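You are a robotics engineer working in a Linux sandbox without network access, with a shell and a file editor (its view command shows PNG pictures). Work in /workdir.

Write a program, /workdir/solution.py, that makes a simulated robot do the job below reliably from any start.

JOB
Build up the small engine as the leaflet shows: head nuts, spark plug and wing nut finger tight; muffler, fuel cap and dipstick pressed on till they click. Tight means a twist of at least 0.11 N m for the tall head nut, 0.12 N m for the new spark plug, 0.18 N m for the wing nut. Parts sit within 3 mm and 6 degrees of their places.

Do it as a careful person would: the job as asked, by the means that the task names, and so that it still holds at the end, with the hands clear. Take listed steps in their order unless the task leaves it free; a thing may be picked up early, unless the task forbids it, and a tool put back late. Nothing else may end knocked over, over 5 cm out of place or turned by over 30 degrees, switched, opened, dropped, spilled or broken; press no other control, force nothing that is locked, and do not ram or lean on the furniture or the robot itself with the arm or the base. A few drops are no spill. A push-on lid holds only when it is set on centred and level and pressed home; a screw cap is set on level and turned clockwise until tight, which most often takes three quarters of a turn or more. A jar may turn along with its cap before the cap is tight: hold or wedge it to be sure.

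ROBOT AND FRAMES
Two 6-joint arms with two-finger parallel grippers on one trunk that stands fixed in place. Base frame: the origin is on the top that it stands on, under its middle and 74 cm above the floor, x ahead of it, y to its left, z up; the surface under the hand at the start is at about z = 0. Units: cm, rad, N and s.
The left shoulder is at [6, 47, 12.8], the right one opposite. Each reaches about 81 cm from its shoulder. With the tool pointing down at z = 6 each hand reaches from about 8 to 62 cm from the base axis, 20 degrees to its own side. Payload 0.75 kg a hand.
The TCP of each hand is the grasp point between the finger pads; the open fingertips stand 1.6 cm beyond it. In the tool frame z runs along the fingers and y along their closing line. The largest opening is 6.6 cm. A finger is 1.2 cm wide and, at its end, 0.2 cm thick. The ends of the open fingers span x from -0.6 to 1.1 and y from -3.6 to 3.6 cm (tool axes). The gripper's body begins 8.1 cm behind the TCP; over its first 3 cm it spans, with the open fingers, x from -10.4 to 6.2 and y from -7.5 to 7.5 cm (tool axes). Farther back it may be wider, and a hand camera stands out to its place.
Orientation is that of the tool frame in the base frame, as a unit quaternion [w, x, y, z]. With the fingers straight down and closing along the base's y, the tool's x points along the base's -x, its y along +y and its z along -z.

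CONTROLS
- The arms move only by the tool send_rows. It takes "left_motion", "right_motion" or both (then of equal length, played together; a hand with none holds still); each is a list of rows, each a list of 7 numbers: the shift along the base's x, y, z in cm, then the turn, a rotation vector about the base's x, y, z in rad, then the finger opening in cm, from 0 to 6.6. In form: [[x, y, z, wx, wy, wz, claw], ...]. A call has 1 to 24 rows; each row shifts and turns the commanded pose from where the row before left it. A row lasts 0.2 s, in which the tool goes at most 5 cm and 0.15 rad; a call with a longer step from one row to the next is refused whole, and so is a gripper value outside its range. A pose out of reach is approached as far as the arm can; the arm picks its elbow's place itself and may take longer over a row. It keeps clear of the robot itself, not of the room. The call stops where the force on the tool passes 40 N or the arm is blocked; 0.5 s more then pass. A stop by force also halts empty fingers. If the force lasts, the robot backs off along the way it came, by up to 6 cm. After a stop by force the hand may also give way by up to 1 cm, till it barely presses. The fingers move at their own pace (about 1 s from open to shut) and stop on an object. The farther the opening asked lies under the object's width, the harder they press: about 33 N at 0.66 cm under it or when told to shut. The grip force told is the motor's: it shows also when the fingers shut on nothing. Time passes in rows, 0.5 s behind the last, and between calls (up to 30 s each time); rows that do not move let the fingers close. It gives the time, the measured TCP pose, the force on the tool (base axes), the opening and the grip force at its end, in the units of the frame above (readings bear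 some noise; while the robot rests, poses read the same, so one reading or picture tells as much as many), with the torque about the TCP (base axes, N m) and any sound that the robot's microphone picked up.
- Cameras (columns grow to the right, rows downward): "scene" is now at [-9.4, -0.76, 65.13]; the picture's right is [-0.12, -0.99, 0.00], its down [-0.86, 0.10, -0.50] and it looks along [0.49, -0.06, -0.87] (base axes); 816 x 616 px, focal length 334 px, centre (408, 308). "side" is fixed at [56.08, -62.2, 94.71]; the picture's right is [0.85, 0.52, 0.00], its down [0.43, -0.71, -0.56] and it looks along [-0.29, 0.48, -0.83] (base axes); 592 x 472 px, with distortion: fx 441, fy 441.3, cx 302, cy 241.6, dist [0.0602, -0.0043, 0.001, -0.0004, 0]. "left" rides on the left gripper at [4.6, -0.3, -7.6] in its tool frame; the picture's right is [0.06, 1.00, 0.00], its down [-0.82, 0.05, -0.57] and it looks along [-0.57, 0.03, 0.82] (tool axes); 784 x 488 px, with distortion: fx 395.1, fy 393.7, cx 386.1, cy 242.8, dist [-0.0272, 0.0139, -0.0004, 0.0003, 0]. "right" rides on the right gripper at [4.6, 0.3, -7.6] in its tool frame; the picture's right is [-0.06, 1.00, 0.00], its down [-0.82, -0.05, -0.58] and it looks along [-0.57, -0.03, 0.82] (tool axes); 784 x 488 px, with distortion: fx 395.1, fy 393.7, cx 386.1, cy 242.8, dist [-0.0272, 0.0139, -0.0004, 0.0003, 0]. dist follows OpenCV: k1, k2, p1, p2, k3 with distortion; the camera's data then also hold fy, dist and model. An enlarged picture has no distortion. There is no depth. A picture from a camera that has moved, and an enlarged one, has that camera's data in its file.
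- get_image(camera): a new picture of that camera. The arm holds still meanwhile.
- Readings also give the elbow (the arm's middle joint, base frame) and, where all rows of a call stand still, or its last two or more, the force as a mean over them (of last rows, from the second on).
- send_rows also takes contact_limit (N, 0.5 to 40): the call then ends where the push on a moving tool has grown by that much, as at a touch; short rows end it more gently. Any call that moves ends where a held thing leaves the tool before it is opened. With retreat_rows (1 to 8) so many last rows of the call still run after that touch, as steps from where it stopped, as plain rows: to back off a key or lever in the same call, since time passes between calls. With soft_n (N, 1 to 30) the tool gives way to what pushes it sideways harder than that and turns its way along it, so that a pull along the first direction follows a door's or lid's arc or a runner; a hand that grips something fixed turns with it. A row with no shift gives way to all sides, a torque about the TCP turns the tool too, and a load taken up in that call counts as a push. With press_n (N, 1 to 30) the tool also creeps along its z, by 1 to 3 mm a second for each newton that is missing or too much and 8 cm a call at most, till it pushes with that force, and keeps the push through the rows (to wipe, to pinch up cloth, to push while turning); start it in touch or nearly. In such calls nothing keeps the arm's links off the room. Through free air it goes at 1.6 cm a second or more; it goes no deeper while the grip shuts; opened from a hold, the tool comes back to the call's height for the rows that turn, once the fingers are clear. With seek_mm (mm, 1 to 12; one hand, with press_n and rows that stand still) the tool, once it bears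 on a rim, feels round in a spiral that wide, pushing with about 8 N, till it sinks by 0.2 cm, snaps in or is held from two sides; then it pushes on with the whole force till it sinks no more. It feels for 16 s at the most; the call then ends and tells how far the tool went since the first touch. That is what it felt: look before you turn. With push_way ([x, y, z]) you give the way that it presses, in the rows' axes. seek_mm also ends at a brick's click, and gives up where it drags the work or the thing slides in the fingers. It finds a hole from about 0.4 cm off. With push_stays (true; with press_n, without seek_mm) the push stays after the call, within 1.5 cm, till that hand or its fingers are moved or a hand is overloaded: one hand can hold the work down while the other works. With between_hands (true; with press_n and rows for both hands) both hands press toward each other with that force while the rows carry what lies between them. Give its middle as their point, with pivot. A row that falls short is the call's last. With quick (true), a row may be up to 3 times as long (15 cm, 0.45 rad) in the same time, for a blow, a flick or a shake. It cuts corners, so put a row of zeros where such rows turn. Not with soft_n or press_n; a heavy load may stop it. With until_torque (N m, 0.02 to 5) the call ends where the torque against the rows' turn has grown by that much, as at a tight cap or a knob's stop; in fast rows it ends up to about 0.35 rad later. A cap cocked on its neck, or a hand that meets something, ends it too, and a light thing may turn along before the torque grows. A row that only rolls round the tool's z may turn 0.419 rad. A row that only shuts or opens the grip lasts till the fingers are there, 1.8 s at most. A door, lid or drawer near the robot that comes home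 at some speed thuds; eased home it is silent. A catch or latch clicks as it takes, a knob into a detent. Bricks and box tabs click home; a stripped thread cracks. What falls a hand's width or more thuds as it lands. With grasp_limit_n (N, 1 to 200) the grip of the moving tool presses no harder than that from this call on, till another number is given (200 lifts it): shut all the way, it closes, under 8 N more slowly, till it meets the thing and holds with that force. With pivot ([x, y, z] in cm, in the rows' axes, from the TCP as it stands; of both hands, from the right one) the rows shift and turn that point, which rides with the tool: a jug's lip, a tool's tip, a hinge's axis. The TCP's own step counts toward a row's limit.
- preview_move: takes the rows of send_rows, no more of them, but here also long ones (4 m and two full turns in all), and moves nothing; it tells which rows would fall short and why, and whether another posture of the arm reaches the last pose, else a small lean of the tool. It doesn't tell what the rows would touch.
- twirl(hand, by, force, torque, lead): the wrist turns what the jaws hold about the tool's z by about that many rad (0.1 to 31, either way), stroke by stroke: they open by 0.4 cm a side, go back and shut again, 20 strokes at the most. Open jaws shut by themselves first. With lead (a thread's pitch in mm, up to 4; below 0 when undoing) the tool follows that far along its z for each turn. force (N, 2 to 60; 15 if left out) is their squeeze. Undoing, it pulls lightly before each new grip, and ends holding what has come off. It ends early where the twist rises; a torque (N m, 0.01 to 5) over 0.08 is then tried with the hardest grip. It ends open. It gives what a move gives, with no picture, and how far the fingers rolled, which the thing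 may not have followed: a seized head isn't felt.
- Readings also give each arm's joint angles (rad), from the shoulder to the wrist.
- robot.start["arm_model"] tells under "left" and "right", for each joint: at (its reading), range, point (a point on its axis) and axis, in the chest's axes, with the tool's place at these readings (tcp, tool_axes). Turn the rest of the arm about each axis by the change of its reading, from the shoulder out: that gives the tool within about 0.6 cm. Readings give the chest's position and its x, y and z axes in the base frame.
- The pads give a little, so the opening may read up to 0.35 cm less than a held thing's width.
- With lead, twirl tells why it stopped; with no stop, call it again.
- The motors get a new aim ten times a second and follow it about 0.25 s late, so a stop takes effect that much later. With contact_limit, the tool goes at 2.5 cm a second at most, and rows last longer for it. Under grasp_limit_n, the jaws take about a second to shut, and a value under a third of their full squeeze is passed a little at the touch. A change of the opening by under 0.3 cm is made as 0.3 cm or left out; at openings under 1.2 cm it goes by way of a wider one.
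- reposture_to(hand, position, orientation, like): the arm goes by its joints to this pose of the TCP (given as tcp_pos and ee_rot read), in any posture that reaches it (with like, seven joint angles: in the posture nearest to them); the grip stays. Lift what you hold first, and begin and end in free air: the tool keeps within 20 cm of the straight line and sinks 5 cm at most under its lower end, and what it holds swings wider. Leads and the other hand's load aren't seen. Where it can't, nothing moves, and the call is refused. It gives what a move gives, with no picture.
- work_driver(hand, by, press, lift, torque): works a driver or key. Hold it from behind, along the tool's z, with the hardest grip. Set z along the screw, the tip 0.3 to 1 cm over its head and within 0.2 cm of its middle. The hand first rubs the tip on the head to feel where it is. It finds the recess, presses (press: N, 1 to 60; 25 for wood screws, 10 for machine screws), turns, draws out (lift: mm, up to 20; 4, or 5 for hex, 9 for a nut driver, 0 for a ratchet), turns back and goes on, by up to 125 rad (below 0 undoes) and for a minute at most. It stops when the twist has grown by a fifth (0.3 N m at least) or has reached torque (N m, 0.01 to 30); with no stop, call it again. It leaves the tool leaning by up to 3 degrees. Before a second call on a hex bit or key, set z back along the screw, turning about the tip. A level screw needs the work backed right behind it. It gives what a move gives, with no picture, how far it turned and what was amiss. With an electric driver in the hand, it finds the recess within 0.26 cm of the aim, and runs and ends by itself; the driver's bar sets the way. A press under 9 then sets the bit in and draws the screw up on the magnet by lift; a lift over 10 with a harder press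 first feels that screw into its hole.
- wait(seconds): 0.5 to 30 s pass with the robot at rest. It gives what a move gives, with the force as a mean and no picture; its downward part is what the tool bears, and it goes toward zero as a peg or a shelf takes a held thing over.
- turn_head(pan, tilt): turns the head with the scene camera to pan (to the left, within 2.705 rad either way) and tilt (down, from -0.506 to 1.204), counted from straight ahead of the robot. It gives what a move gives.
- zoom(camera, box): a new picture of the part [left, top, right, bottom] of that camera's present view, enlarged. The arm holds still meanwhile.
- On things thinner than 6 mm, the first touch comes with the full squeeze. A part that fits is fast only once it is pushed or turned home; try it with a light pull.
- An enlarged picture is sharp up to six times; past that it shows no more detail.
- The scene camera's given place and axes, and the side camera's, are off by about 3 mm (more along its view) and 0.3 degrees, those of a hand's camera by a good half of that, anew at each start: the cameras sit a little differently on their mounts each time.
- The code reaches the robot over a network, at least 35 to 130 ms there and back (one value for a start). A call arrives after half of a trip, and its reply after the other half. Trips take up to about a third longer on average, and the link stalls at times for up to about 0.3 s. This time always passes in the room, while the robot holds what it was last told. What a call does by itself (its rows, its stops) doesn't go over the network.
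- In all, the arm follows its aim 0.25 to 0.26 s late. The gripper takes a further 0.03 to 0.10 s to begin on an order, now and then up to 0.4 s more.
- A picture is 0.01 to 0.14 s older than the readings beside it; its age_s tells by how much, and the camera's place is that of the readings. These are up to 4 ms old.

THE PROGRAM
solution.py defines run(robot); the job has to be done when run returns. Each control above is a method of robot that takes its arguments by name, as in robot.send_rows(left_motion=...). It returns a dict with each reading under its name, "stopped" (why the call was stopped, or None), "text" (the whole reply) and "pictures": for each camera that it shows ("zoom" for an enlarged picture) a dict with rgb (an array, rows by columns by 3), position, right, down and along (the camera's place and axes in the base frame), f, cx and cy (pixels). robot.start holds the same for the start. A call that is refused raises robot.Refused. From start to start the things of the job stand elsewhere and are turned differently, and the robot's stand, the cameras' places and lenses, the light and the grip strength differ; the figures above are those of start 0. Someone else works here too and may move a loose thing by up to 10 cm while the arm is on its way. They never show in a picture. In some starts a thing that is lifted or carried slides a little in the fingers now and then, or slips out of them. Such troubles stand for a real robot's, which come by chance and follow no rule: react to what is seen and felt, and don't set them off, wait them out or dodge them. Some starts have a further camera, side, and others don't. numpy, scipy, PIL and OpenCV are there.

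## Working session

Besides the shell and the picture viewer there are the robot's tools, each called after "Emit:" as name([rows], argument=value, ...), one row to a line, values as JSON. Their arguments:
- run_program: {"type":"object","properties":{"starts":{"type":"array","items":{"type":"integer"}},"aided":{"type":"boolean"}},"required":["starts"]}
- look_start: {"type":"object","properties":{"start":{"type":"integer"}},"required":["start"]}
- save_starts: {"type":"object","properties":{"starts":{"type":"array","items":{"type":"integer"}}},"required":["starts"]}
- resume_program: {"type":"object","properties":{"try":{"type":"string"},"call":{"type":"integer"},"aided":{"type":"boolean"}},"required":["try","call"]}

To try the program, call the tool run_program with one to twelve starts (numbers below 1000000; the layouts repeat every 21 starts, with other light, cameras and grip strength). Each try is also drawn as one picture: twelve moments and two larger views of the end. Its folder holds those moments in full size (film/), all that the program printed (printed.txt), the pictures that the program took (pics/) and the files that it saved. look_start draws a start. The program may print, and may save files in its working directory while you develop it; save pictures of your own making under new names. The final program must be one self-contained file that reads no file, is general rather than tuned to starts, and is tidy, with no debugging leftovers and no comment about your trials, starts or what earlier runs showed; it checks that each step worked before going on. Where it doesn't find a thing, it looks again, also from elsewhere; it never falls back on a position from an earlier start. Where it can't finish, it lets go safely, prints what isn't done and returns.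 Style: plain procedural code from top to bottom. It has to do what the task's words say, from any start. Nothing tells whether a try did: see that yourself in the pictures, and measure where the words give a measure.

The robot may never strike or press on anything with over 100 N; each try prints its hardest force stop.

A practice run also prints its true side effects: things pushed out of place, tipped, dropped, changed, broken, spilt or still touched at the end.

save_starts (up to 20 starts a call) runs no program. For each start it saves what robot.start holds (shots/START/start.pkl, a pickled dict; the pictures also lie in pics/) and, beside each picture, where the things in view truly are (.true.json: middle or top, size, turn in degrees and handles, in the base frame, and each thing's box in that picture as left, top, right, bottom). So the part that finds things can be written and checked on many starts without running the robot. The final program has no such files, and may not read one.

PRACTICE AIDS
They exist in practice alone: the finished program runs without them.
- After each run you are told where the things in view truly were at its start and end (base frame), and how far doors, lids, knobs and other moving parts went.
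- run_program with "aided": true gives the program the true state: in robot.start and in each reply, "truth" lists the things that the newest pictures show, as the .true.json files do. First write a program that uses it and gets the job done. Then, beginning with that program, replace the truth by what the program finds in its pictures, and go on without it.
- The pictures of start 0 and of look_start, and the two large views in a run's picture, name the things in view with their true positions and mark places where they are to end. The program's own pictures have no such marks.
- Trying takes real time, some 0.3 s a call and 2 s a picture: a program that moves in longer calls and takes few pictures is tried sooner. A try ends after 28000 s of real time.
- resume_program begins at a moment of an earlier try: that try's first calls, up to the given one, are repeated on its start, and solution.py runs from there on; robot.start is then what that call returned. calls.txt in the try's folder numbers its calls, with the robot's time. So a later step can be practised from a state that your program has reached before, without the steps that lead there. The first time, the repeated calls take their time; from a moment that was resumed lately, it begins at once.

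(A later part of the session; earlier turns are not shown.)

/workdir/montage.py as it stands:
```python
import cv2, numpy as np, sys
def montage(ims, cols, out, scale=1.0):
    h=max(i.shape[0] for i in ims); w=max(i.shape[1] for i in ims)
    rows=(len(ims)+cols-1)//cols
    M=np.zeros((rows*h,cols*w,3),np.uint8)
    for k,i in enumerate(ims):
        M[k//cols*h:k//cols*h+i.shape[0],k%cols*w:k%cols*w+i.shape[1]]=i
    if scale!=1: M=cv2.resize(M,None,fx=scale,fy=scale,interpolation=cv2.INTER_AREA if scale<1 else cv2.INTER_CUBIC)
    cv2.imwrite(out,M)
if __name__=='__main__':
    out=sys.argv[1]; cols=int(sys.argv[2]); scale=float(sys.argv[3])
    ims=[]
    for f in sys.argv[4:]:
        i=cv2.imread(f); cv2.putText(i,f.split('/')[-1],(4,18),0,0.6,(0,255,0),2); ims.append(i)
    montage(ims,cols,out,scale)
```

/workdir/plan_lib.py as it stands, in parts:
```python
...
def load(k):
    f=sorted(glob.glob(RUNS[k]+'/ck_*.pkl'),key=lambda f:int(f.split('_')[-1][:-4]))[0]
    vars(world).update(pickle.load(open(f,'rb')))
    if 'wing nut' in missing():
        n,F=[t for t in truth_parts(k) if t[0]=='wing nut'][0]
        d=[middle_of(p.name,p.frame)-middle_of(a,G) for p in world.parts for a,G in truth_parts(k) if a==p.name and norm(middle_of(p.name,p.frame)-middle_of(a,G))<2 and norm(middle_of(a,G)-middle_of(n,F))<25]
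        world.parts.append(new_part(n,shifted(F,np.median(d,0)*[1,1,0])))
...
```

View /workdir/runs/041_start44/film.png

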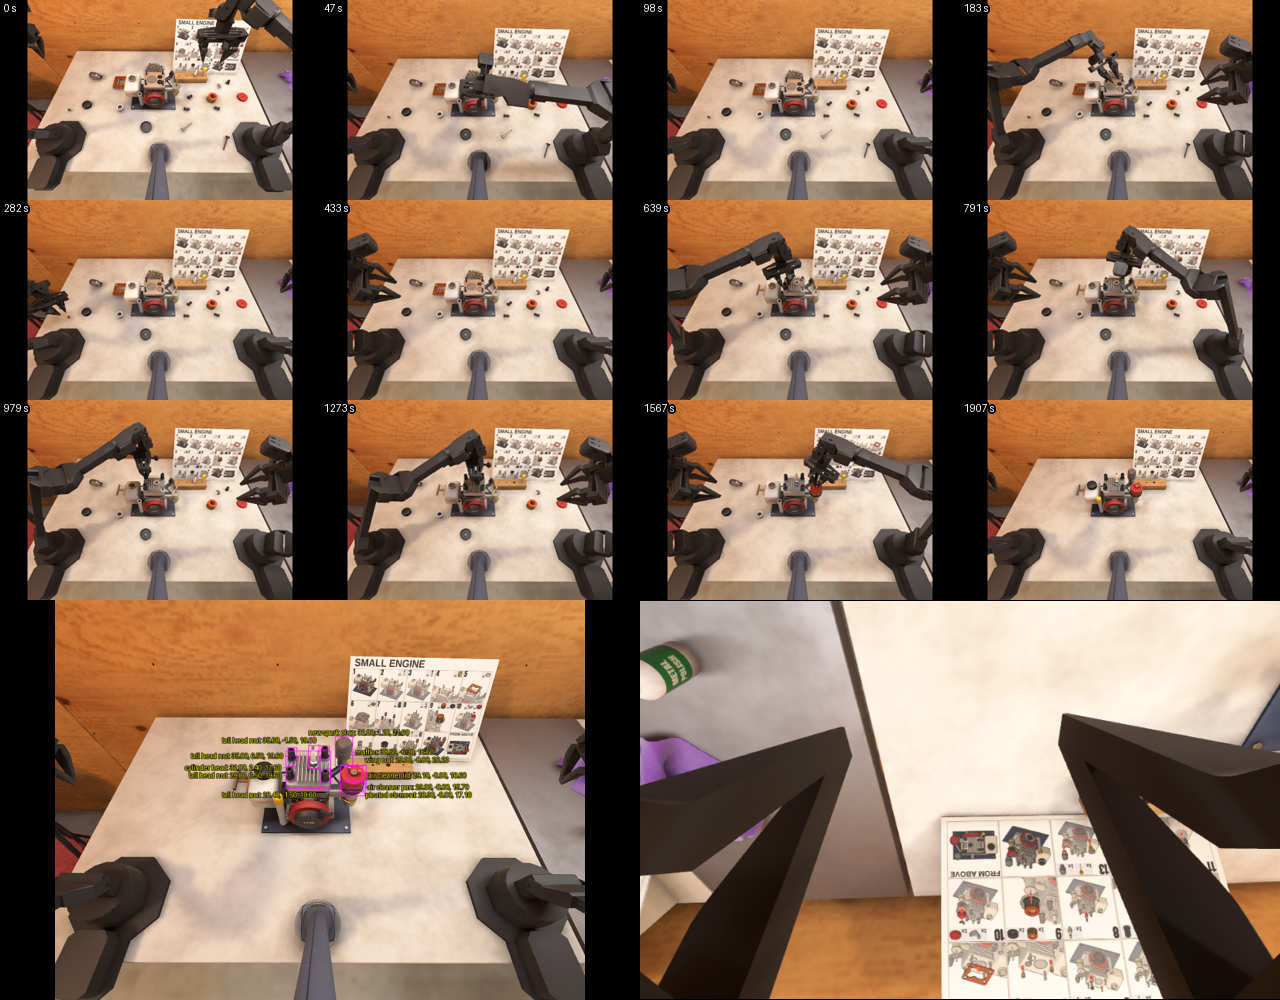

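```bash
cd /workdir && cat lg; for s in 1 3 4 6 7; do echo == $s; grep -a "DROP\|FAILED\|TROUBLE\|   ! " runs/040_start$s/log.txt | cut -c1-190 | grep -av "preview_move"; done | head -190
```

```text
#!/bin/bash
# lg RUN [from] [to]: compact log
awk -F'[][|]' -v a=${2:-37} -v b=${3:-99999} '/^\[/{on=($2>=a&&$2<=b)} on' /workdir/runs/$1/log.txt | grep -v "${SKIP:-engine \|settle \|^    \|^  File}" | sed 's/  */ /g; s/\[ /[/g; s/ \]/]/g; s/array//g; s/score //; s/True //' | cut -c1-${W:-150}
== 1
[121|185s]    ! send_rows heard=thud
[123|192s] DROP intake valve row 4 of 27 hand at [ 41. -47.  22.] [([46.0, -53.0, 1.0], 83)]
[123|192s] TROUBLE dropped on purpose ['bring:251', '<lambda>:48']
[202|293s]    ! send_rows stopped=stopped in row 5 (right hand): the force on the tool passed its limit at 40 N (the readings are from after the
[225|323s] DROP exhaust valve row 5 of 23 hand at [ 39. -36.  10.] [([33.0, -46.0, 1.0], 84)]
[225|323s] TROUBLE dropped on purpose ['bring:251', '<lambda>:48']
[309|424s]    ! send_rows heard=thud
[311|431s] DROP dowel sleeve row 6 of 18 hand at [20. 11. 19.] [([14.0, 14.0, 1.0], 90), ([43.0, 17.0, 1.0], 0)]
[311|431s] TROUBLE dropped on purpose ['bring:251', '<lambda>:48']
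[394|534s]    ! send_rows heard=thud, thud
[396|543s] DROP dowel sleeve row 7 of 26 hand at [20. 12. 18.] [([24.0, 50.0, 1.0], 90), ([29.0, 2.0, 16.0], 0)]
[396|543s] TROUBLE dropped on purpose ['bring:251', '<lambda>:48']
[517|706s] DROP gasket row 2 of 18 hand at [44. 18. 15.] [([45.0, 27.0, 1.0], 0)]
[517|706s] TROUBLE dropped on purpose ['bring:251', '<lambda>:48']
[568|774s] TROUBLE the fingers do not get down to the gasket ['bring:250', 'take:178']
[582|797s] TROUBLE the fingers do not get down to the gasket ['bring:250', 'take:178']
[613|840s]    ! reposture_to stopped=stopped (left hand): the held thing left the tool; the commanded pose is now the measured one
[614|842s] TROUBLE the arm was held up ['bring:251', '<lambda>:48', 'lower_into:201', '<lambda>:48', 'settle:196']
[760|1001s] TROUBLE the fingers do not get down to the head ['bring:250', 'take:178']
[795|1054s] DROP head row 2 of 18 hand at [34. 24. 17.] [([34.0, 24.0, 2.0], 0)]
[795|1054s] TROUBLE dropped on purpose ['bring:251', '<lambda>:48']
[983|1247s] TROUBLE the head does not go in ['bring:251', '<lambda>:48', 'lower_into:213']
[996|1279s] TROUBLE the head is not where it was ['bring:250', 'take:158', 'doubt:24']
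[1089|1388s]    ! send_rows heard=thud, thud
[1097|1402s] TROUBLE the head is not on its place ['part_for:43', 'height_on_seat:24', 'lose:14']
[1097|1402s] FAILED head
[1117|1428s]    ! send_rows heard=thud
[1119|1434s] DROP pan row 6 of 16 hand at [ 21. -24.  24.] [([22.0, -19.0, 1.0], 0)]
[1119|1434s] TROUBLE dropped on purpose ['bring:251', '<lambda>:48']
[1209|1529s]    ! send_rows heard=thud
[1211|1535s] DROP element row 7 of 15 hand at [ 25. -14.  27.] [([19.0, -9.0, 2.0], 0)]
[1211|1535s] TROUBLE dropped on purpose ['bring:251', '<lambda>:48']
[1293|1637s] DROP lid row 3 of 16 hand at [ 35. -29.  12.] [([35.0, -32.0, 1.0], 0)]
[1293|1637s] TROUBLE dropped on purpose ['bring:251', '<lambda>:48']
[1374|1719s] DROP wing nut row 3 of 31 hand at [ 36. -24.   6.] [([38.0, -23.0, 1.0], 117)]
[1374|1719s] TROUBLE dropped on purpose ['bring:251', '<lambda>:48']
[1508|1860s] TROUBLE the wing nut does not go in ['bring:251', '<lambda>:48', 'lower_into:213']
[1569|1956s]    ! send_rows heard=thud
[1571|1963s] DROP strainer row 7 of 14 hand at [42. 14. 25.] [([56.0, 13.0, 2.0], 82)]
[1571|1963s] TROUBLE dropped on purpose ['bring:251', '<lambda>:48']
[1599|1994s] TROUBLE the strainer is not where it was ['bring:247', 'take:158', 'doubt:24']
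[1643|2044s] TROUBLE the strainer is not where it was ['bring:247', 'take:158', 'doubt:24']
[1756|2148s] TROUBLE the strainer is not on its place ['part_for:43', 'height_on_seat:24', 'lose:14']
[1788|2191s] TROUBLE the strainer is not where it was ['bring:247', 'take:158', 'doubt:24']
[1788|2191s] FAILED strainer
[1804|2211s]    ! send_rows heard=thud
[1806|2217s] DROP fuel cap row 4 of 13 hand at [19. 16. 20.] []
[1806|2217s] TROUBLE dropped on purpose ['bring:251', '<lambda>:48']
[1936|2353s] DROP dipstick row 3 of 23 hand at [ 46. -35.  24.] []
[1936|2353s] TROUBLE dropped on purpose ['bring:251', '<lambda>:48']
[2050|2438s] TROUBLE the dipstick is not on its place ['part_for:43', 'height_on_seat:24', 'lose:14']
[2164|2535s] TROUBLE the dipstick is not on its place ['part_for:43', 'height_on_seat:24', 'lose:14']
[2282|2636s] TROUBLE the dipstick is not on its place ['part_for:43', 'height_on_seat:24', 'lose:14']
[2418|2738s] TROUBLE the dipstick is not on its place ['part_for:43', 'height_on_seat:24', 'lose:14']
[2418|2738s] FAILED dipstick
[2455|2792s] TROUBLE the muffler is not where it was ['bring:250', 'take:158', 'doubt:24']
[2481|2824s]    ! send_rows heard=thud
[2483|2833s] DROP muffler row 6 of 29 hand at [49. 33. 14.] []
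[2483|2833s] TROUBLE dropped on purpose ['bring:251', '<lambda>:48']
== 3
[146|191s] DROP intake valve row 6 of 28 hand at [46.  5. 11.] [([52.0, 5.0, 1.0], 83)]
[146|191s] TROUBLE dropped on purpose ['bring:251', '<lambda>:48']
[292|342s] DROP exhaust valve row 2 of 28 hand at [ 31. -22.  15.] [([32.0, -21.0, 1.0], 84)]
[292|342s] TROUBLE dropped on purpose ['bring:251', '<lambda>:48']
[412|478s] DROP dowel sleeve row 3 of 17 hand at [44. 11. 16.] [([31.0, 19.0, 1.0], 0), ([51.0, 17.0, 1.0], 90)]
[412|478s] TROUBLE dropped on purpose ['bring:251', '<lambda>:48']
[586|680s] DROP dowel sleeve row 3 of 37 hand at [14. 17. 17.] [([29.0, 6.0, 16.0], 0), ([15.0, 14.0, 1.0], 90)]
[586|680s] TROUBLE dropped on purpose ['bring:251', '<lambda>:48']
[708|817s] DROP gasket row 3 of 17 hand at [41. 16. 19.] [([44.0, 24.0, 1.0], 10)]
[708|817s] TROUBLE dropped on purpose ['bring:251', '<lambda>:48']
[834|961s]    ! send_rows heard=thud
[836|968s] DROP head row 6 of 26 hand at [11. 20. 21.] [([7.0, 23.0, 2.0], 0)]
[836|968s] TROUBLE dropped on purpose ['bring:251', '<lambda>:48']
[947|1095s]    ! send_rows heard=thud
[949|1104s] DROP head nut row 7 of 28 hand at [13.  1. 20.] [([18.0, 3.0, 1.0], 94), ([43.0, -5.0, 1.0], 97), ([11.0, 3.0, 1.0], 97), ([16.0, -39.0, 1.0], 97)]
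[949|1104s] TROUBLE dropped on purpose ['bring:251', '<lambda>:48']
[1009|1175s]    ! send_rows heard=thud
[1011|1182s] DROP head nut row 5 of 33 hand at [ 48. -18.  17.] [([18.0, 3.0, 1.0], 94), ([50.0, -18.0, 1.0], 97), ([16.0, -39.0, 1.0], 97)]
[1011|1182s] TROUBLE dropped on purpose ['bring:251', '<lambda>:48']
[1115|1309s] DROP head nut row 2 of 44 hand at [18.  1. 16.] [([19.0, -0.0, 1.0], 97), ([50.0, -18.0, 1.0], 97)]
[1115|1309s] TROUBLE dropped on purpose ['bring:251', '<lambda>:48']
[1250|1501s] DROP head nut row 2 of 38 hand at [ 17. -13.  13.] [([14.0, -12.0, 1.0], 94)]
[1250|1501s] TROUBLE dropped on purpose ['bring:251', '<lambda>:48']
[1332|1597s] DROP spark plug row 3 of 29 hand at [ 45. -24.  12.] [([46.0, -28.0, 8.0], 0)]
[1332|1597s] TROUBLE dropped on purpose ['bring:251', '<lambda>:48']
[1462|1706s] TROUBLE the spark plug is not on its place ['part_for:43', 'height_on_seat:24', 'lose:14']
[1520|1759s] TROUBLE the spark plug cannot be taken ['bring:254', 'doubt:24']
[1639|1892s] TROUBLE the spark plug is not on its place ['part_for:43', 'height_on_seat:24', 'lose:14']
[1776|2004s] TROUBLE the spark plug is not on its place ['part_for:43', 'height_on_seat:24', 'lose:14']
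[1776|2004s] FAILED spark plug
[1795|2031s] DROP pan row 4 of 15 hand at [ 32. -20.  17.] [([33.0, -28.0, 1.0], 0)]
[1795|2031s] TROUBLE dropped on purpose ['bring:251', '<lambda>:48']
[1881|2116s]    ! send_rows heard=thud
[1883|2122s] DROP element row 5 of 18 hand at [ 43. -10.  27.] [([48.0, -5.0, 2.0], 0)]
[1883|2122s] TROUBLE dropped on purpose ['bring:251', '<lambda>:48']
[1980|2216s]    ! send_rows heard=thud
[1982|2223s] DROP lid row 4 of 19 hand at [ 20. -16.  18.] [([21.0, -15.0, 1.0], 0)]
[1982|2223s] TROUBLE dropped on purpose ['bring:251', '<lambda>:48']
[2063|2305s] DROP wing nut row 3 of 36 hand at [ 18. -30.   5.] [([18.0, -34.0, 1.0], 90)]
[2063|2305s] TROUBLE dropped on purpose ['bring:251', '<lambda>:48']
[2096|2328s] TROUBLE the wing nut is not where it was ['bring:247', 'take:158', 'doubt:24']
[2159|2399s] DROP strainer row 2 of 12 hand at [30. 28. 20.] [([30.0, 28.0, 2.0], 0)]
[2159|2399s] TROUBLE dropped on purpose ['bring:251', '<lambda>:48']
[2236|2468s] DROP fuel cap row 6 of 12 hand at [41. 13. 22.] []
[2236|2468s] TROUBLE dropped on purpose ['bring:251', '<lambda>:48']
[2284|2527s] TROUBLE the fuel cap is not where it was ['bring:250', 'take:158', 'doubt:24']
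[2362|2637s] DROP dipstick row 6 of 23 hand at [ 41. -12.  26.] []
[2362|2637s] TROUBLE dropped on purpose ['bring:251', '<lambda>:48']
[2477|2720s] TROUBLE the dipstick is not on its place ['part_for:43', 'height_on_seat:24', 'lose:14']
[2582|2804s] TROUBLE the dipstick is not on its place ['part_for:43', 'height_on_seat:24', 'lose:14']
[2698|2889s] TROUBLE the dipstick is not on its place ['part_for:43', 'height_on_seat:24', 'lose:14']
[2814|2967s] TROUBLE the dipstick is not on its place ['part_for:43', 'height_on_seat:24', 'lose:14']
[2814|2967s] FAILED dipstick
[2863|3059s] DROP muffler row 2 of 38 hand at [ 14. -13.  17.] [([17.0, -8.0, 2.0], 90)]
[2863|3059s] TROUBLE dropped on purpose ['bring:251', '<lambda>:48']
== 4
[101|160s]    ! send_rows heard=thud
[103|168s] DROP intake valve row 6 of 30 hand at [20.  3. 28.] [([21.0, -4.0, 1.0], 77)]
[103|168s] TROUBLE dropped on purpose ['bring:251', '<lambda>:48']
[216|325s] DROP exhaust valve row 7 of 40 hand at [ 30. -14.  12.] [([28.0, -12.0, 1.0], 84)]
[216|325s] TROUBLE dropped on purpose ['bring:251', '<lambda>:48']
[319|438s]    ! send_rows heard=thud
[321|444s] DROP dowel sleeve row 7 of 15 hand at [42. 15. 24.] [([52.0, 10.0, 1.0], 0), ([56.0, 2.0, 1.0], 90)]
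[321|444s] TROUBLE dropped on purpose ['bring:251', '<lambda>:48']
[446|615s]    ! send_rows heard=thud
[449|625s] DROP dowel sleeve row 5 of 27 hand at [14.  5. 18.] [([29.0, 12.0, 16.0], 0), ([13.0, 5.0, 1.0], 90)]
[449|625s] TROUBLE dropped on purpose ['bring:251', '<lambda>:48']
[477|664s] TROUBLE the dowel sleeve cannot be taken ['bring:254', 'doubt:24']
[560|824s]    ! send_rows heard=thud
[562|830s] DROP gasket row 7 of 19 hand at [40. 32. 30.] [([37.0, 32.0, 1.0], 0)]
[562|830s] TROUBLE dropped on purpose ['bring:251', '<lambda>:48']
[662|948s]    ! send_rows heard=thud
[664|954s] DROP head row 7 of 21 hand at [44. 23. 22.] [([46.0, 33.0, 2.0], 0)]
[664|954s] TROUBLE dropped on purpose ['bring:251', '<lambda>:48']
[760|1074s]    ! send_rows heard=thud
[763|1084s] DROP head nut row 7 of 28 hand at [14. -8. 21.] [([47.0, 7.0, 1.0], 97), ([19.0, -10.0, 1.0], 97), ([14.0, -5.0, 1.0], 97), ([47.0, -2.0, 1.0], 97)]
[763|1084s] TROUBLE dropped on purpose ['bring:251', '<lambda>:48']
[824|1158s] DROP head nut row 2 of 33 hand at [46.  6.  7.] [([48.0, 8.0, 1.0], 97), ([19.0, -10.0, 1.0], 97), ([47.0, -2.0, 1.0], 97)]
[824|1158s] TROUBLE dropped on purpose ['bring:251', '<lambda>:48']
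[923|1272s] DROP head nut row 4 of 30 hand at [17. -4.  7.] [([48.0, 8.0, 1.0], 97), ([17.0, -7.0, 1.0], 97)]
[923|1272s] TROUBLE dropped on purpose ['bring:251', '<lambda>:48']
[1012|1378s]    ! send_rows heard=thud
[1015|1388s] DROP head nut row 5 of 37 hand at [17. -7. 19.] [([16.0, -5.0, 1.0], 97)]
[1015|1388s] TROUBLE dropped on purpose ['bring:251', '<lambda>:48']
[1089|1486s] DROP spark plug row 3 of 31 hand at [ 45. -18.  12.] [([50.0, -14.0, 1.0], 97)]
[1089|1486s] TROUBLE dropped on purpose ['bring:251', '<lambda>:48']
[1224|1582s] TROUBLE the spark plug is not on its place ['part_for:43', 'height_on_seat:24', 'lose:14']
[1350|1695s] TROUBLE the spark plug is not on its place ['part_for:43', 'height_on_seat:24', 'lose:14']
[1472|1803s] TROUBLE the spark plug is not on its place ['part_for:43', 'height_on_seat:24', 'lose:14']
[1580|1924s] TROUBLE the spark plug is not on its place ['part_for:43', 'height_on_seat:24', 'lose:14']
[1580|1924s] FAILED spark plug
[1599|1954s] DROP pan row 4 of 19 hand at [ 41. -24.  13.] [([39.0, -33.0, 1.0], 0)]
[1599|1954s] TROUBLE dropped on purpose ['bring:251', '<lambda>:48']
[1663|2026s]    ! send_rows heard=thud
[1665|2032s] DROP element row 5 of 16 hand at [ 27. -12.  22.] [([26.0, -15.0, 2.0], 19)]
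[1665|2032s] TROUBLE dropped on purpose ['bring:251', '<lambda>:48']
[1773|2158s] TROUBLE the element is not on its place ['part_for:43', 'height_on_seat:24', 'lose:14']
[1885|2285s] TROUBLE the element is not on its place ['part_for:43', 'height_on_seat:24', 'lose:14']
[1998|2418s] TROUBLE the element is not on its place ['part_for:43', 'height_on_seat:24', 'lose:14']
[2109|2540s] TROUBLE the element is not on its place ['part_for:43', 'height_on_seat:24', 'lose:14']
[2109|2540s] FAILED element
[2127|2562s]    ! send_rows heard=thud
[2129|2568s] DROP strainer row 6 of 14 hand at [29. 23. 24.] [([21.0, 32.0, 2.0], 180)]
[2129|2568s] TROUBLE dropped on purpose ['bring:251', '<lambda>:48']
[2233|2669s] TROUBLE the strainer cannot be taken ['bring:254', 'doubt:24']
[2344|2808s] TROUBLE the strainer cannot be taken ['bring:254', 'doubt:24']
[2463|2967s] TROUBLE the strainer is not on its place ['part_for:43', 'height_on_seat:24', 'lose:14']
[2565|3071s] TROUBLE the strainer cannot be taken ['bring:254', 'doubt:24']
[2565|3071s] FAILED strainer
[2585|3126s] DROP fuel cap row 5 of 14 hand at [34. 27. 19.] []
[2585|3126s] TROUBLE dropped on purpose ['bring:251', '<lambda>:48']
[2706|3251s]    ! send_rows left hand out of reach, approached as far as the arm can=row 4 (row 4: joint 5 at its end (1 is at the shoulder); short by 0.7 cm and 0.0 rad)
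[2773|3326s] DROP dipstick row 3 of 61 hand at [ 46. -26.  16.] []
[2773|3326s] TROUBLE dropped on purpose ['bring:251', '<lambda>:48']
[2891|3422s] TROUBLE the dipstick is not on its place ['part_for:43', 'height_on_seat:24', 'lose:14']
[3001|3536s] TROUBLE the dipstick is not on its place ['part_for:43', 'height_on_seat:24', 'lose:14']
[3115|3648s] TROUBLE the dipstick is not on its place ['part_for:43', 'height_on_seat:24', 'lose:14']
[3231|3762s] TROUBLE the dipstick is not on its place ['part_for:43', 'height_on_seat:24', 'lose:14']
[3231|3762s] FAILED dipstick
[3254|3793s] DROP muffler row 6 of 28 hand at [52. 16. 10.] []
[3254|3793s] TROUBLE dropped on purpose ['bring:251', '<lambda>:48']
== 6
[85|162s] DROP intake valve row 4 of 30 hand at [ 33. -20.   9.] [([34.0, -27.0, 1.0], 83)]
[85|162s] TROUBLE dropped on purpose ['bring:251', '<lambda>:48']
[211|333s] DROP exhaust valve row 5 of 34 hand at [ 26. -26.  10.] [([29.0, -31.0, 1.0], 84)]
[211|333s] TROUBLE dropped on purpose ['bring:251', '<lambda>:48']
[296|450s]    ! send_rows heard=thud
[298|456s] DROP dowel sleeve row 5 of 13 hand at [17. 18. 21.] [([12.0, 4.0, 1.0], 0), ([-5.0, 24.0, 1.0], 180)]
[298|456s] TROUBLE dropped on purpose ['bring:251', '<lambda>:48']
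```

```bash
cd /workdir && ls runs/040_start1/film | tail -4; cat sheet.py; cat t_at.py; cat t_id.py; ls runs/040_start1/pics | sed -n '1,3p'; ls runs/040_start1/pics | wc -l
```

```text
08_2050s.png
09_2334s.png
10_2786s.png
11_2896s.png
import sys,cv2
from montage import montage
cols,px=int(sys.argv[1]),int(sys.argv[2])
montage([cv2.resize(i,(px,px*i.shape[0]//i.shape[1]),interpolation=cv2.INTER_AREA if px<i.shape[1] else cv2.INTER_CUBIC) for i in map(cv2.imread,sys.argv[3:])],cols,'/workdir/v/a.png')
"""t_at.py RUN:from:to:x,y[,z][:half] ... - crops of the saved survey views that show a spot best"""
from dev import *
ims=[]
for a in sys.argv[1:]:
    run,n0,n1,p,*h=a.split(':'); p=np.array((list(map(float,p.split(',')))+[.7])[:3]); opts=[]
    for f in sorted(glob.glob(f'runs/{run}/views/*survey*')):
        if int(n0)<=int(f.split('/')[-1][:4])<=int(n1):
            v=unkeep(f)['views'][0]
            if in_picture(v,project(v,p)) and place(inverse(v.frame),p)[2]>0 and unhidden(v,p[None])[0]: opts.append((norm(v.frame[:3,3]-p),f,v))
    for d,f,v in sorted(opts,key=lambda o:o[0])[:2]: ims.append(draw(v,[],crop=(p,float(h[0]) if h else 7,300),label=run[4:]+' '+f.split('/')[-1][:4]+f' d{d:.0f}'))
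    print(a,len(opts))
montage(ims,4,'v/a.png')
"""t_id.py RUN from to name x,y : runs identify on the saved survey views near a spot"""
from dev import *
import dev
def load_at(run,n):
    f=max((f for f in glob.glob(f'runs/{run}/ck_*.pkl') if int(f.split('_')[-1][:-4])<=n),key=lambda f:int(f.split('_')[-1][:-4]))
    vars(world).update(pickle.load(open(f,'rb')))
def views_at(run,n0,n1,p,most=3):
    opts=[]
    for f in sorted(glob.glob(f'runs/{run}/views/*survey*')):
        if n0<=int(f.split('/')[-1][:4])<=n1:
            v=unkeep(f)['views'][0]
            if in_picture(v,project(v,p)) and place(inverse(v.frame),p)[2]>0 and unhidden(v,p[None])[0]: opts.append((norm(v.frame[:3,3]-p),f,v))
    return sorted(opts,key=lambda o:o[0])[:most]
if __name__=='__main__':
    run,n0,n1,name,p=sys.argv[1:6]; p=np.array((list(map(float,p.split(',')))+[.7])[:3]); load_at(run,int(n1)); world.ruled_out=[]
    world.parts=[q for q in world.parts if q.name!=name or q.seated]; ims=[]
    for d,f,v in views_at(run,int(n0),int(n1),p):
        for blob in blobs_in(v):
            point,radius=circle_round(blob); eye=v.frame[:3,3]
            if norm(blob-p,axis=1).min()<3:
                shape=shape_of(name); print(f[-16:],'blob',point[:2].round(1),len(blob),'r',round(radius,1),'size',round(shape.size,1))
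                for lean,spin in KINDS[name].poses:
                    starts, reach = resting_poses(name, lean, spin, v, point), max(abs(radius - shape.size), 1.0) + max(0.25 * shape.size, 0.3)
                    r = search(shape, starts, [v], resting_freedom(name, starts[-1], reach, 0.04), reach, 3, 500)
                    print('    ',lean,f'score {r.score:.2f} n {r.count}/{len(own_edges(shape,r.frame,eye,500))} apart',stands_apart(name,r.frame),f'cov {hidden_by_shape(bulk_of(name), r.frame, blob, eye, 0.3).mean():.2f} tint {tint_match(name,r.frame,v):.2f}',middle_of(name,r.frame).round(1))
                    ims.append(draw(v,[(shape,r.frame)],crop=(p,6,240)))
    if ims: montage(ims,5,'v/a.png')
000_left.json
000_left.png
000_right.json
2456
```

```bash
cd /workdir && rm -f v/a.png && python3 - <<'E'
import glob,cv2
from montage import montage
ims=[]
for s in (1,3,4):
    f=sorted(glob.glob(f'runs/040_start{s}/film/*'))[-1]; i=cv2.imread(f); print(f,i.shape); h,w=i.shape[:2]
    ims.append(cv2.resize(i[int(.1*h):int(.75*h),int(.1*w):int(.95*w)],None,fx=1.5*816/w,fy=1.5*816/w,interpolation=cv2.INTER_CUBIC))
montage(ims,1,'v/a.png')
E
```

```text
runs/040_start1/film/11_2896s.png (400, 640, 3)
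runs/040_start3/film/11_3101s.png (400, 640, 3)
runs/040_start4/film/11_3938s.png (400, 640, 3)
```

View /workdir/v/a.png

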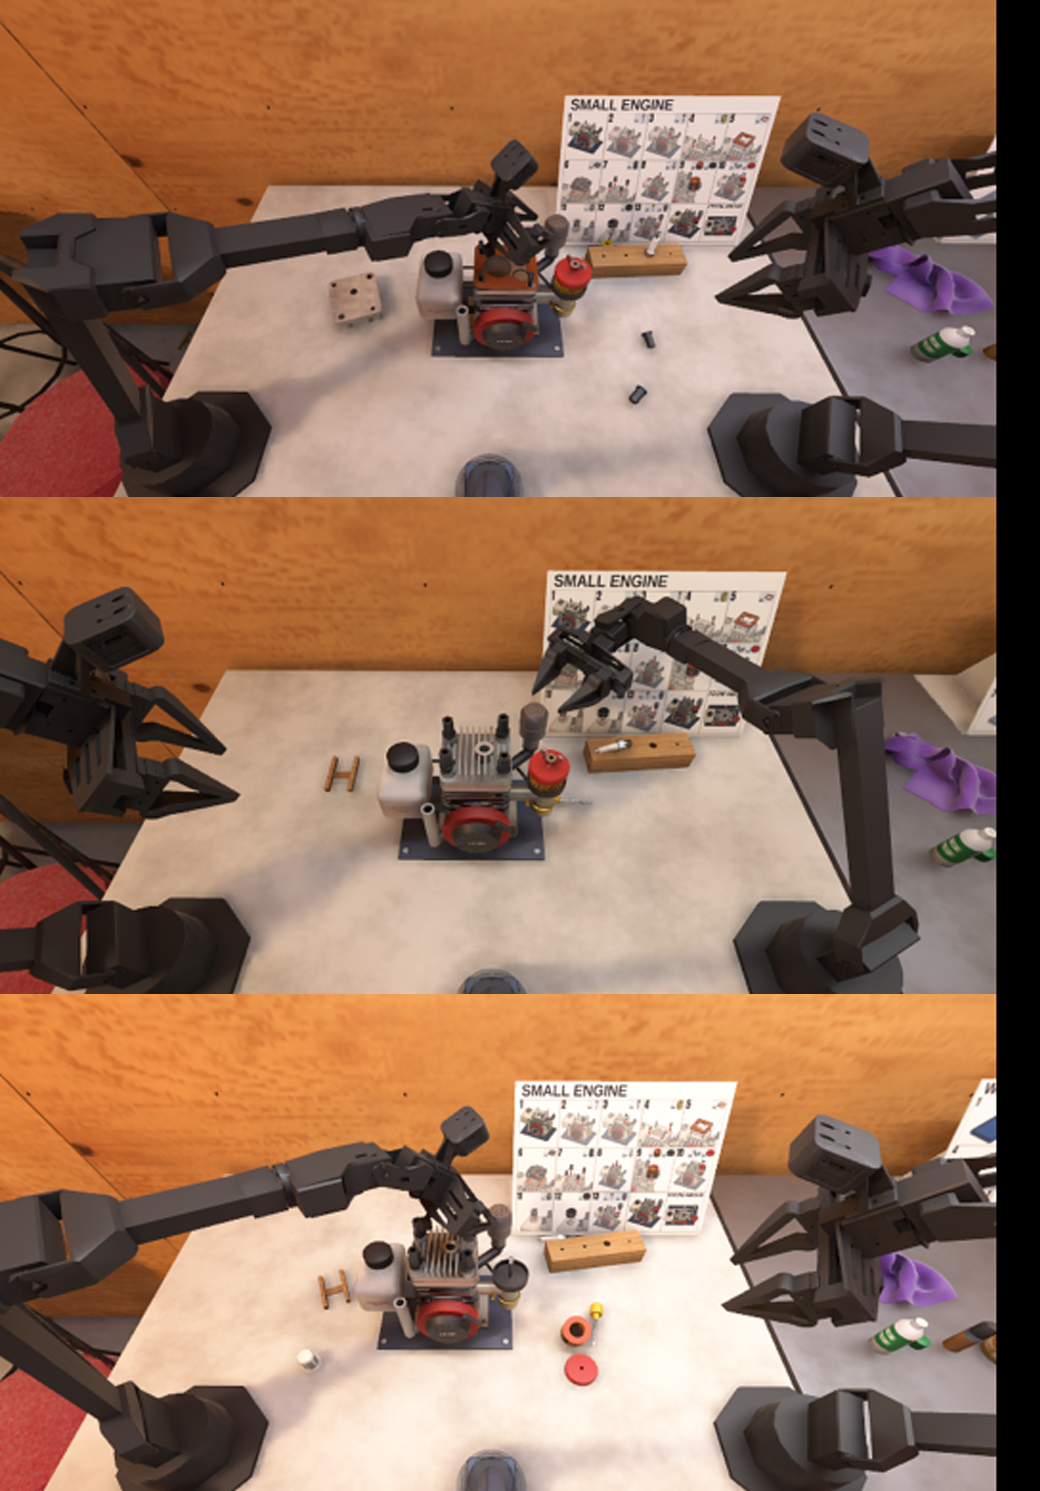

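```bash
cd /workdir && W=210 SKIP='engine \|^    \|^  File\|preview\|checkpoint\|blob' ./lg 040_start7 865 925; cat rawlog.py; python3 rawlog.py 040_start7 888 912 left | cut -c1-220
```

```text
[878|1286s] found with scene missing ['head nut', 'fuel cap']
[885|1322s] found with left missing []
[885|1322s] survey: dipstick[37 -30] spark plug[35 -26] head[29 27] muffler[12 29] element[51 -1] lid[10 -18] strainer[43 41] pan[53 8] head nut[25 -34] head nut[39 -44] head nut[45 -43] wing nut[30 -44] fuel c
[885|1322s] plan head at [28.9 27.4 0.] 3.04 left lean 0 [0. -0.08 2.75] [-0.7 0. 2.2 -0. 0.9 -3.] [-1. 0.6 0.8 0. 1.8 -1.1]
[888|1333s] part head 0.64 n 942 off [-0.15 -0.02 -0.08] [0.1 -0.5 -0.1]
[892|1338s] settle 3 calls [-0.04 0.01 -0.01] 0.14
[893|1338s] part head 0.66 n 1770 off [-0.15 -0.03 -0.05] [0.2 -0.7 -0.1]
[897|1342s] ! reposture_to stopped=stopped (left hand): the force on the tool passed its limit at 47 N (the readings are from after the stop); th
[898|1346s] TROUBLE the arm was held up ['bring:250', 'take:172', '<lambda>:48', 'settle:196']
[901|1352s] ! send_rows left hand out of reach, approached as far as the arm can=row 1 (row 1: joint 6 at its end (1 is at the shoulder); short by 0.8 cm and 0.052 rad)
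[902|1354s] TROUBLE clear the arm was held up ['park:271', 'travel:264']
[903|1354s] ! send_rows left hand out of reach, approached as far as the arm can=row 1 (row 1: joint 6 at its end (1 is at the shoulder); short by 0.5 cm and 0.035 rad)
[904|1356s] TROUBLE clear the arm was held up ['park:271', 'travel:264']
[905|1356s] ! send_rows left hand out of reach, approached as far as the arm can=row 1 (row 1: joint 6 at its end (1 is at the shoulder); short by 0.5 cm and 0.035 rad)
[906|1357s] TROUBLE clear the arm was held up ['park:271', 'travel:264']
[906|1357s] FAILED head
[907|1357s] ! send_rows left hand out of reach, approached as far as the arm can=row 1 (row 1: joint 6 at its end (1 is at the shoulder); short by 0.5 cm and 0.035 rad)
[908|1359s] TROUBLE clear the arm was held up ['park:271', 'travel:264']
[909|1359s] ! send_rows left hand out of reach, approached as far as the arm can=row 1 (row 1: joint 6 at its end (1 is at the shoulder); short by 0.5 cm and 0.035 rad)
[910|1360s] TROUBLE clear the arm was held up ['park:271', 'travel:264']
[911|1360s] ! send_rows left hand out of reach, approached as far as the arm can=row 1 (row 1: joint 6 at its end (1 is at the shoulder); short by 0.3 cm and 0.017 rad)
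[912|1362s] TROUBLE clear the arm was held up ['park:271', 'travel:264']
[913|1362s] ! send_rows left hand out of reach, approached as far as the arm can=row 1 (row 1: joint 6 at its end (1 is at the shoulder); short by 0.3 cm and 0.017 rad)
[914|1364s] TROUBLE clear the arm was held up ['park:271', 'travel:264']
[915|1364s] ! send_rows left hand out of reach, approached as far as the arm can=row 2 (row 2: joint 6 at its end (1 is at the shoulder); short by 0.6 cm and 0.052 rad)
[916|1365s] TROUBLE clear the arm was held up ['park:271', 'travel:264']
[917|1365s] ! send_rows left hand out of reach, approached as far as the arm can=row 1 (row 1: joint 6 at its end (1 is at the shoulder); short by 0.4 cm and 0.017 rad)
[918|1367s] TROUBLE clear the arm was held up ['park:271', 'travel:264']
[919|1367s] ! send_rows left hand out of reach, approached as far as the arm can=row 2 (row 2: joint 6 at its end (1 is at the shoulder); short by 0.5 cm and 0.052 rad)
[920|1369s] TROUBLE clear the arm was held up ['park:271', 'travel:264']
[921|1369s] ! send_rows left hand out of reach, approached as far as the arm can=row 1 (row 1: joint 6 at its end (1 is at the shoulder); short by 0.6 cm and 0.052 rad)
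[922|1370s] TROUBLE clear the arm was held up ['park:271', 'travel:264']
[922|1370s] STEP pan
[922|1370s] plan pan at [52.9 8.1 -0.] 0.81 left lean 23 [0. 0. 0.8] [-0.7 0.7 1.2 0.1 0.8 -0.3] [-1.2 0.6 1. -0.1 1.2 0.2]
[923|1370s] ! send_rows left hand out of reach, approached as far as the arm can=row 2 (row 2: joint 6 at its end (1 is at the shoulder); short by 1.2 cm and 0.0 rad)
[924|1372s] TROUBLE the arm was held up ['bring:250', 'take:152', 'travel:264']
[925|1372s] ! send_rows left hand out of reach, approached as far as the arm can=row 1 (row 1: joint 6 at its end (1 is at the shoulder); short by 1.5 cm and 0.052 rad)
import pickle,sys,numpy as np
np.set_printoptions(precision=2,suppress=True,linewidth=200)
L=pickle.load(open(f'/workdir/runs/{sys.argv[1]}/log.pkl','rb')); a,b=int(sys.argv[2]),int(sys.argv[3]); h=sys.argv[4]
for n,name,k,r in L:
    if a<=n<=b and h+'_tcp_pos' in r:
        m=k.get(h+'_motion'); s=np.array(m)[:,:3].sum(0) if m else ''
        print(n,name[:6],len(m) if m else '',s,'->',r[h+'_tcp_pos'],'q',r[h+'_joint angles'],'F',r[h+'_ft_force'],r[h+'_wrist_torque'],(r['stopped'] or '')[:60],[x for x in r if 'reach' in x or 'hear' in x])
889 send_r 4 [-0.53 -0.06 -3.02] -> [29.01, 26.33, 7.16] q [0.695, -0.054, 0.0, 2.189, 0.068, 0.948, 3.054] F [1.1, -0.3, 3.7] [0.02, 0.1, -0.09]  []
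890 repost   -> [29.0, 26.36, 7.03] q [0.698, -0.052, 0.0, 2.19, 0.065, 0.944, 3.058] F [-2.9, 1.9, 2.3] [-0.13, -0.05, -0.09]  []
891 repost   -> [28.87, 26.3, 7.06] q [0.698, -0.052, 0.0, 2.19, 0.07, 0.948, 3.058] F [5.5, -2.8, -1.8] [0.05, 0.05, -0.06]  []
892 repost   -> [28.9, 26.29, 7.09] q [0.698, -0.054, 0.0, 2.19, 0.07, 0.946, 3.058] F [-0.1, -0.5, -2.0] [0.06, 0.06, 0.06]  []
894 send_r 3 [-0.29  0.31 -2.54] -> [28.95, 26.38, 5.12] q [0.698, -0.016, 0.0, 2.224, 0.066, 0.871, 3.058] F [1.8, -0.6, 4.3] [0.08, 0.08, -0.01]  []
895 repost   -> [28.91, 26.43, 5.05] q [0.698, -0.014, 0.0, 2.225, 0.066, 0.873, 3.058] F [-4.8, 4.6, -0.2] [0.0, -0.12, -0.03]  []
896 repost   -> [28.91, 26.44, 5.03] q [0.698, -0.012, 0.0, 2.224, 0.066, 0.874, 3.058] F [-6.5, 5.3, 0.1] [-0.07, -0.08, 0.04]  []
897 repost   -> [39.93, 15.85, 16.82] q [0.637, -0.061, 0.0, 2.145, -2.03, -0.276, 0.876] F [2.0, 0.8, 2.2] [0.09, -0.05, -0.23] stopped (left hand): the force on the tool passed its limit  []
898 repost   -> [39.96, 15.94, 16.76] q [0.637, -0.061, 0.0, 2.145, -2.053, -0.272, 0.895] F [-2.6, 2.2, -0.4] [0.01, -0.12, 0.04]  []
899 send_r 3 [-0.34  1.41  2.82] -> [39.5, 17.1, 18.81] q [0.579, -0.115, 0.0, 2.128, -2.135, -0.405, 1.077] F [0.6, -1.0, -5.7] [0.1, -0.15, -0.02]  []
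900 send_r 24 [-16.01  26.21   9.38] -> [23.79, 43.13, 29.26] q [0.051, -0.695, 0.0, 1.962, -2.991, -1.672, 3.03] F [1.2, 0.8, -5.9] [-0.06, -0.07, -0.17]  []
901 send_r 3 [-3.12  2.61  0.76] -> [23.17, 43.84, 29.4] q [0.028, -0.709, 0.0, 1.962, -3.005, -1.698, 3.054] F [-0.1, -1.4, -5.3] [-0.01, -0.15, -0.13]  ['left hand out of reach, approached as far as the arm can']
902 repost   -> [23.16, 43.87, 29.41] q [0.026, -0.709, 0.0, 1.962, -3.005, -1.698, 3.058] F [-1.0, 2.6, -0.7] [0.01, 0.11, -0.14]  []
903 send_r 3 [-2.53  2.05  0.95] -> [22.89, 44.19, 29.42] q [0.007, -0.71, 0.0, 1.96, -3.005, -1.712, 3.056] F [1.6, -1.3, -3.9] [-0.02, -0.1, -0.14]  ['left hand out of reach, approached as far as the arm can']
904 repost   -> [22.85, 44.24, 29.4] q [0.005, -0.71, 0.0, 1.96, -3.005, -1.716, 3.056] F [-2.9, 0.1, -3.6] [0.0, -0.09, 0.05]  []
905 send_r 3 [-2.25  1.7   0.94] -> [22.73, 44.41, 29.47] q [-0.007, -0.712, 0.0, 1.96, -3.005, -1.723, 3.054] F [2.2, -1.3, -1.4] [-0.02, -0.12, -0.03]  ['left hand out of reach, approached as far as the arm can']
906 repost   -> [22.67, 44.43, 29.39] q [-0.005, -0.712, 0.0, 1.96, -3.005, -1.724, 3.056] F [-3.4, -0.7, -3.3] [0.06, -0.11, 0.05]  []
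907 send_r 3 [-2.09  1.48  0.89] -> [22.58, 44.62, 29.49] q [-0.019, -0.716, 0.0, 1.96, -3.005, -1.728, 3.053] F [1.9, -1.1, 0.2] [0.01, -0.13, -0.06]  ['left hand out of reach, approached as far as the arm can']
908 repost   -> [22.56, 44.61, 29.49] q [-0.019, -0.716, 0.0, 1.96, -3.005, -1.73, 3.054] F [1.1, -0.3, 0.1] [0.04, 0.15, 0.03]  []
909 send_r 3 [-1.95  1.14  0.87] -> [22.45, 44.76, 29.55] q [-0.028, -0.719, 0.0, 1.958, -3.004, -1.733, 3.053] F [2.8, -2.4, -0.6] [0.08, -0.1, 0.07]  ['left hand out of reach, approached as far as the arm can']
910 repost   -> [22.4, 44.73, 29.52] q [-0.026, -0.719, 0.0, 1.958, -3.005, -1.737, 3.054] F [-2.7, -0.5, -4.0] [0.04, -0.11, 0.04]  []
911 send_r 3 [-1.82  1.    0.82] -> [22.22, 44.97, 29.5] q [-0.031, -0.721, 0.0, 1.958, -3.012, -1.744, 3.058] F [0.4, -1.4, -4.9] [-0.01, -0.11, -0.03]  ['left hand out of reach, approached as far as the arm can']
912 repost   -> [22.19, 44.96, 29.51] q [-0.03, -0.721, 0.0, 1.958, -3.012, -1.745, 3.058] F [0.3, -0.3, 0.9] [0.06, 0.16, 0.04]  []
```

```bash
cd /workdir && cat src/b_arm.py | sed -n 1,70p; python3 - <<'E'
import pickle,glob
f=sorted(glob.glob('shots/*/start.pkl'))[0]; d=pickle.load(open(f,'rb'))
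m=d['arm_model']['left']
print(type(m), m.keys() if isinstance(m,dict) else '')
for j in (m['joints'] if isinstance(m,dict) and 'joints' in m else m): print(j)
E
```

```text
# ---------------------------------------------------------------- the arms' geometry

HANDS = ('left', 'right')
SHOULDER = {'left': np.array([6.0, 47.0, 12.8]), 'right': np.array([6.0, -47.0, 12.8])}
UPPER_ARM, ELBOW_BEND, FOREARM, HAND = np.hypot(30, 5.955), np.arctan2(5.955, 30), 30.0, 19.97

world = SimpleNamespace()  # all that is known of the robot and the room
FIRST_ERROR = {'scene': 4, 'left': 10, 'right': 25}  # where each one's errors begin in world.errors
ERROR_SPREADS = np.r_[1e3, 1e3, 0.1, 1.0,  # the engine's place and turn
                      0.3, 0.3, 0.5, [0.3 * DEG] * 3,  # the scene camera
                      ([0.02, 0.01, 0.012, 0.06, 0.04, 0.05] + [0.7, 0.7, 0.15] + [0.15] * 3 + [0.2 * DEG] * 3) * 2]  # each arm's joints, stand and camera


def joint_errors(hand):
    return world.errors[FIRST_ERROR[hand]:][:6]


def stand_error(hand):
    return world.errors[FIRST_ERROR[hand]:][6:9]


def other(hand):
    return HANDS[hand == 'left']


def spins(axis, angles):
    """Rotations about the y (1) or z (2) axis for an array of angles."""
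    a, b = (axis + 1) % 3, (axis + 2) % 3
    result = np.zeros(np.shape(angles) + (3, 3))
    result[..., axis, axis] = 1
    result[..., a, a] = result[..., b, b] = np.cos(angles)
    result[..., b, a], result[..., a, b] = np.sin(angles), -np.sin(angles)
    return result


def arm_links(hand, joints):
    """The elbow, the wrist and the tool's pose for one or many sets of joint angles."""
    q = np.moveaxis(np.asarray(joints, float), -1, 0)
    waist = spins(2, q[0])
    elbow = SHOULDER[hand] + stand_error(hand) + (waist @ spins(1, q[1] + ELBOW_BEND))[..., 2] * UPPER_ARM
    forearm = waist @ spins(1, q[1] + q[2])
    wrist = elbow + forearm[..., 2] * FOREARM
    rotation = forearm @ spins(2, q[3]) @ spins(1, q[4]) @ spins(2, q[5])
    return elbow, wrist, pose(wrist + rotation[..., 2] * HAND, rotation)


def forward(hand, joints):
    return arm_links(hand, joints)[2]


def backward(hand, tool):
    """The joint angles for one or many poses of the tool; a pose too far off gives a straight elbow."""
    x, y, z = np.moveaxis(tool[..., :3, 3] - tool[..., :3, 2] * HAND - SHOULDER[hand] - stand_error(hand), -1, 0)
    bend = np.arccos(np.clip((x * x + y * y + z * z - UPPER_ARM ** 2 - FOREARM ** 2) / (2 * UPPER_ARM * FOREARM), -1, 1))
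    waist = np.arctan2(y, x)
    lift = np.arctan2(np.hypot(x, y), z) - np.arctan2(FOREARM * np.sin(bend), UPPER_ARM + FOREARM * np.cos(bend))
    rest = (spins(2, waist) @ spins(1, lift + bend)).swapaxes(-1, -2) @ tool[..., :3, :3]
    return np.stack([waist, lift - ELBOW_BEND, bend + ELBOW_BEND, np.arctan2(rest[..., 1, 2], rest[..., 0, 2]),
                     np.arccos(rest[..., 2, 2].clip(-1, 1)), np.arctan2(rest[..., 2, 1], -rest[..., 2, 0])], -1)
<class 'dict'> dict_keys(['at', 'range', 'point', 'axis', 'slides', 'tcp', 'tool_axes'])
at
range
point
axis
slides
tcp
tool_axes
```

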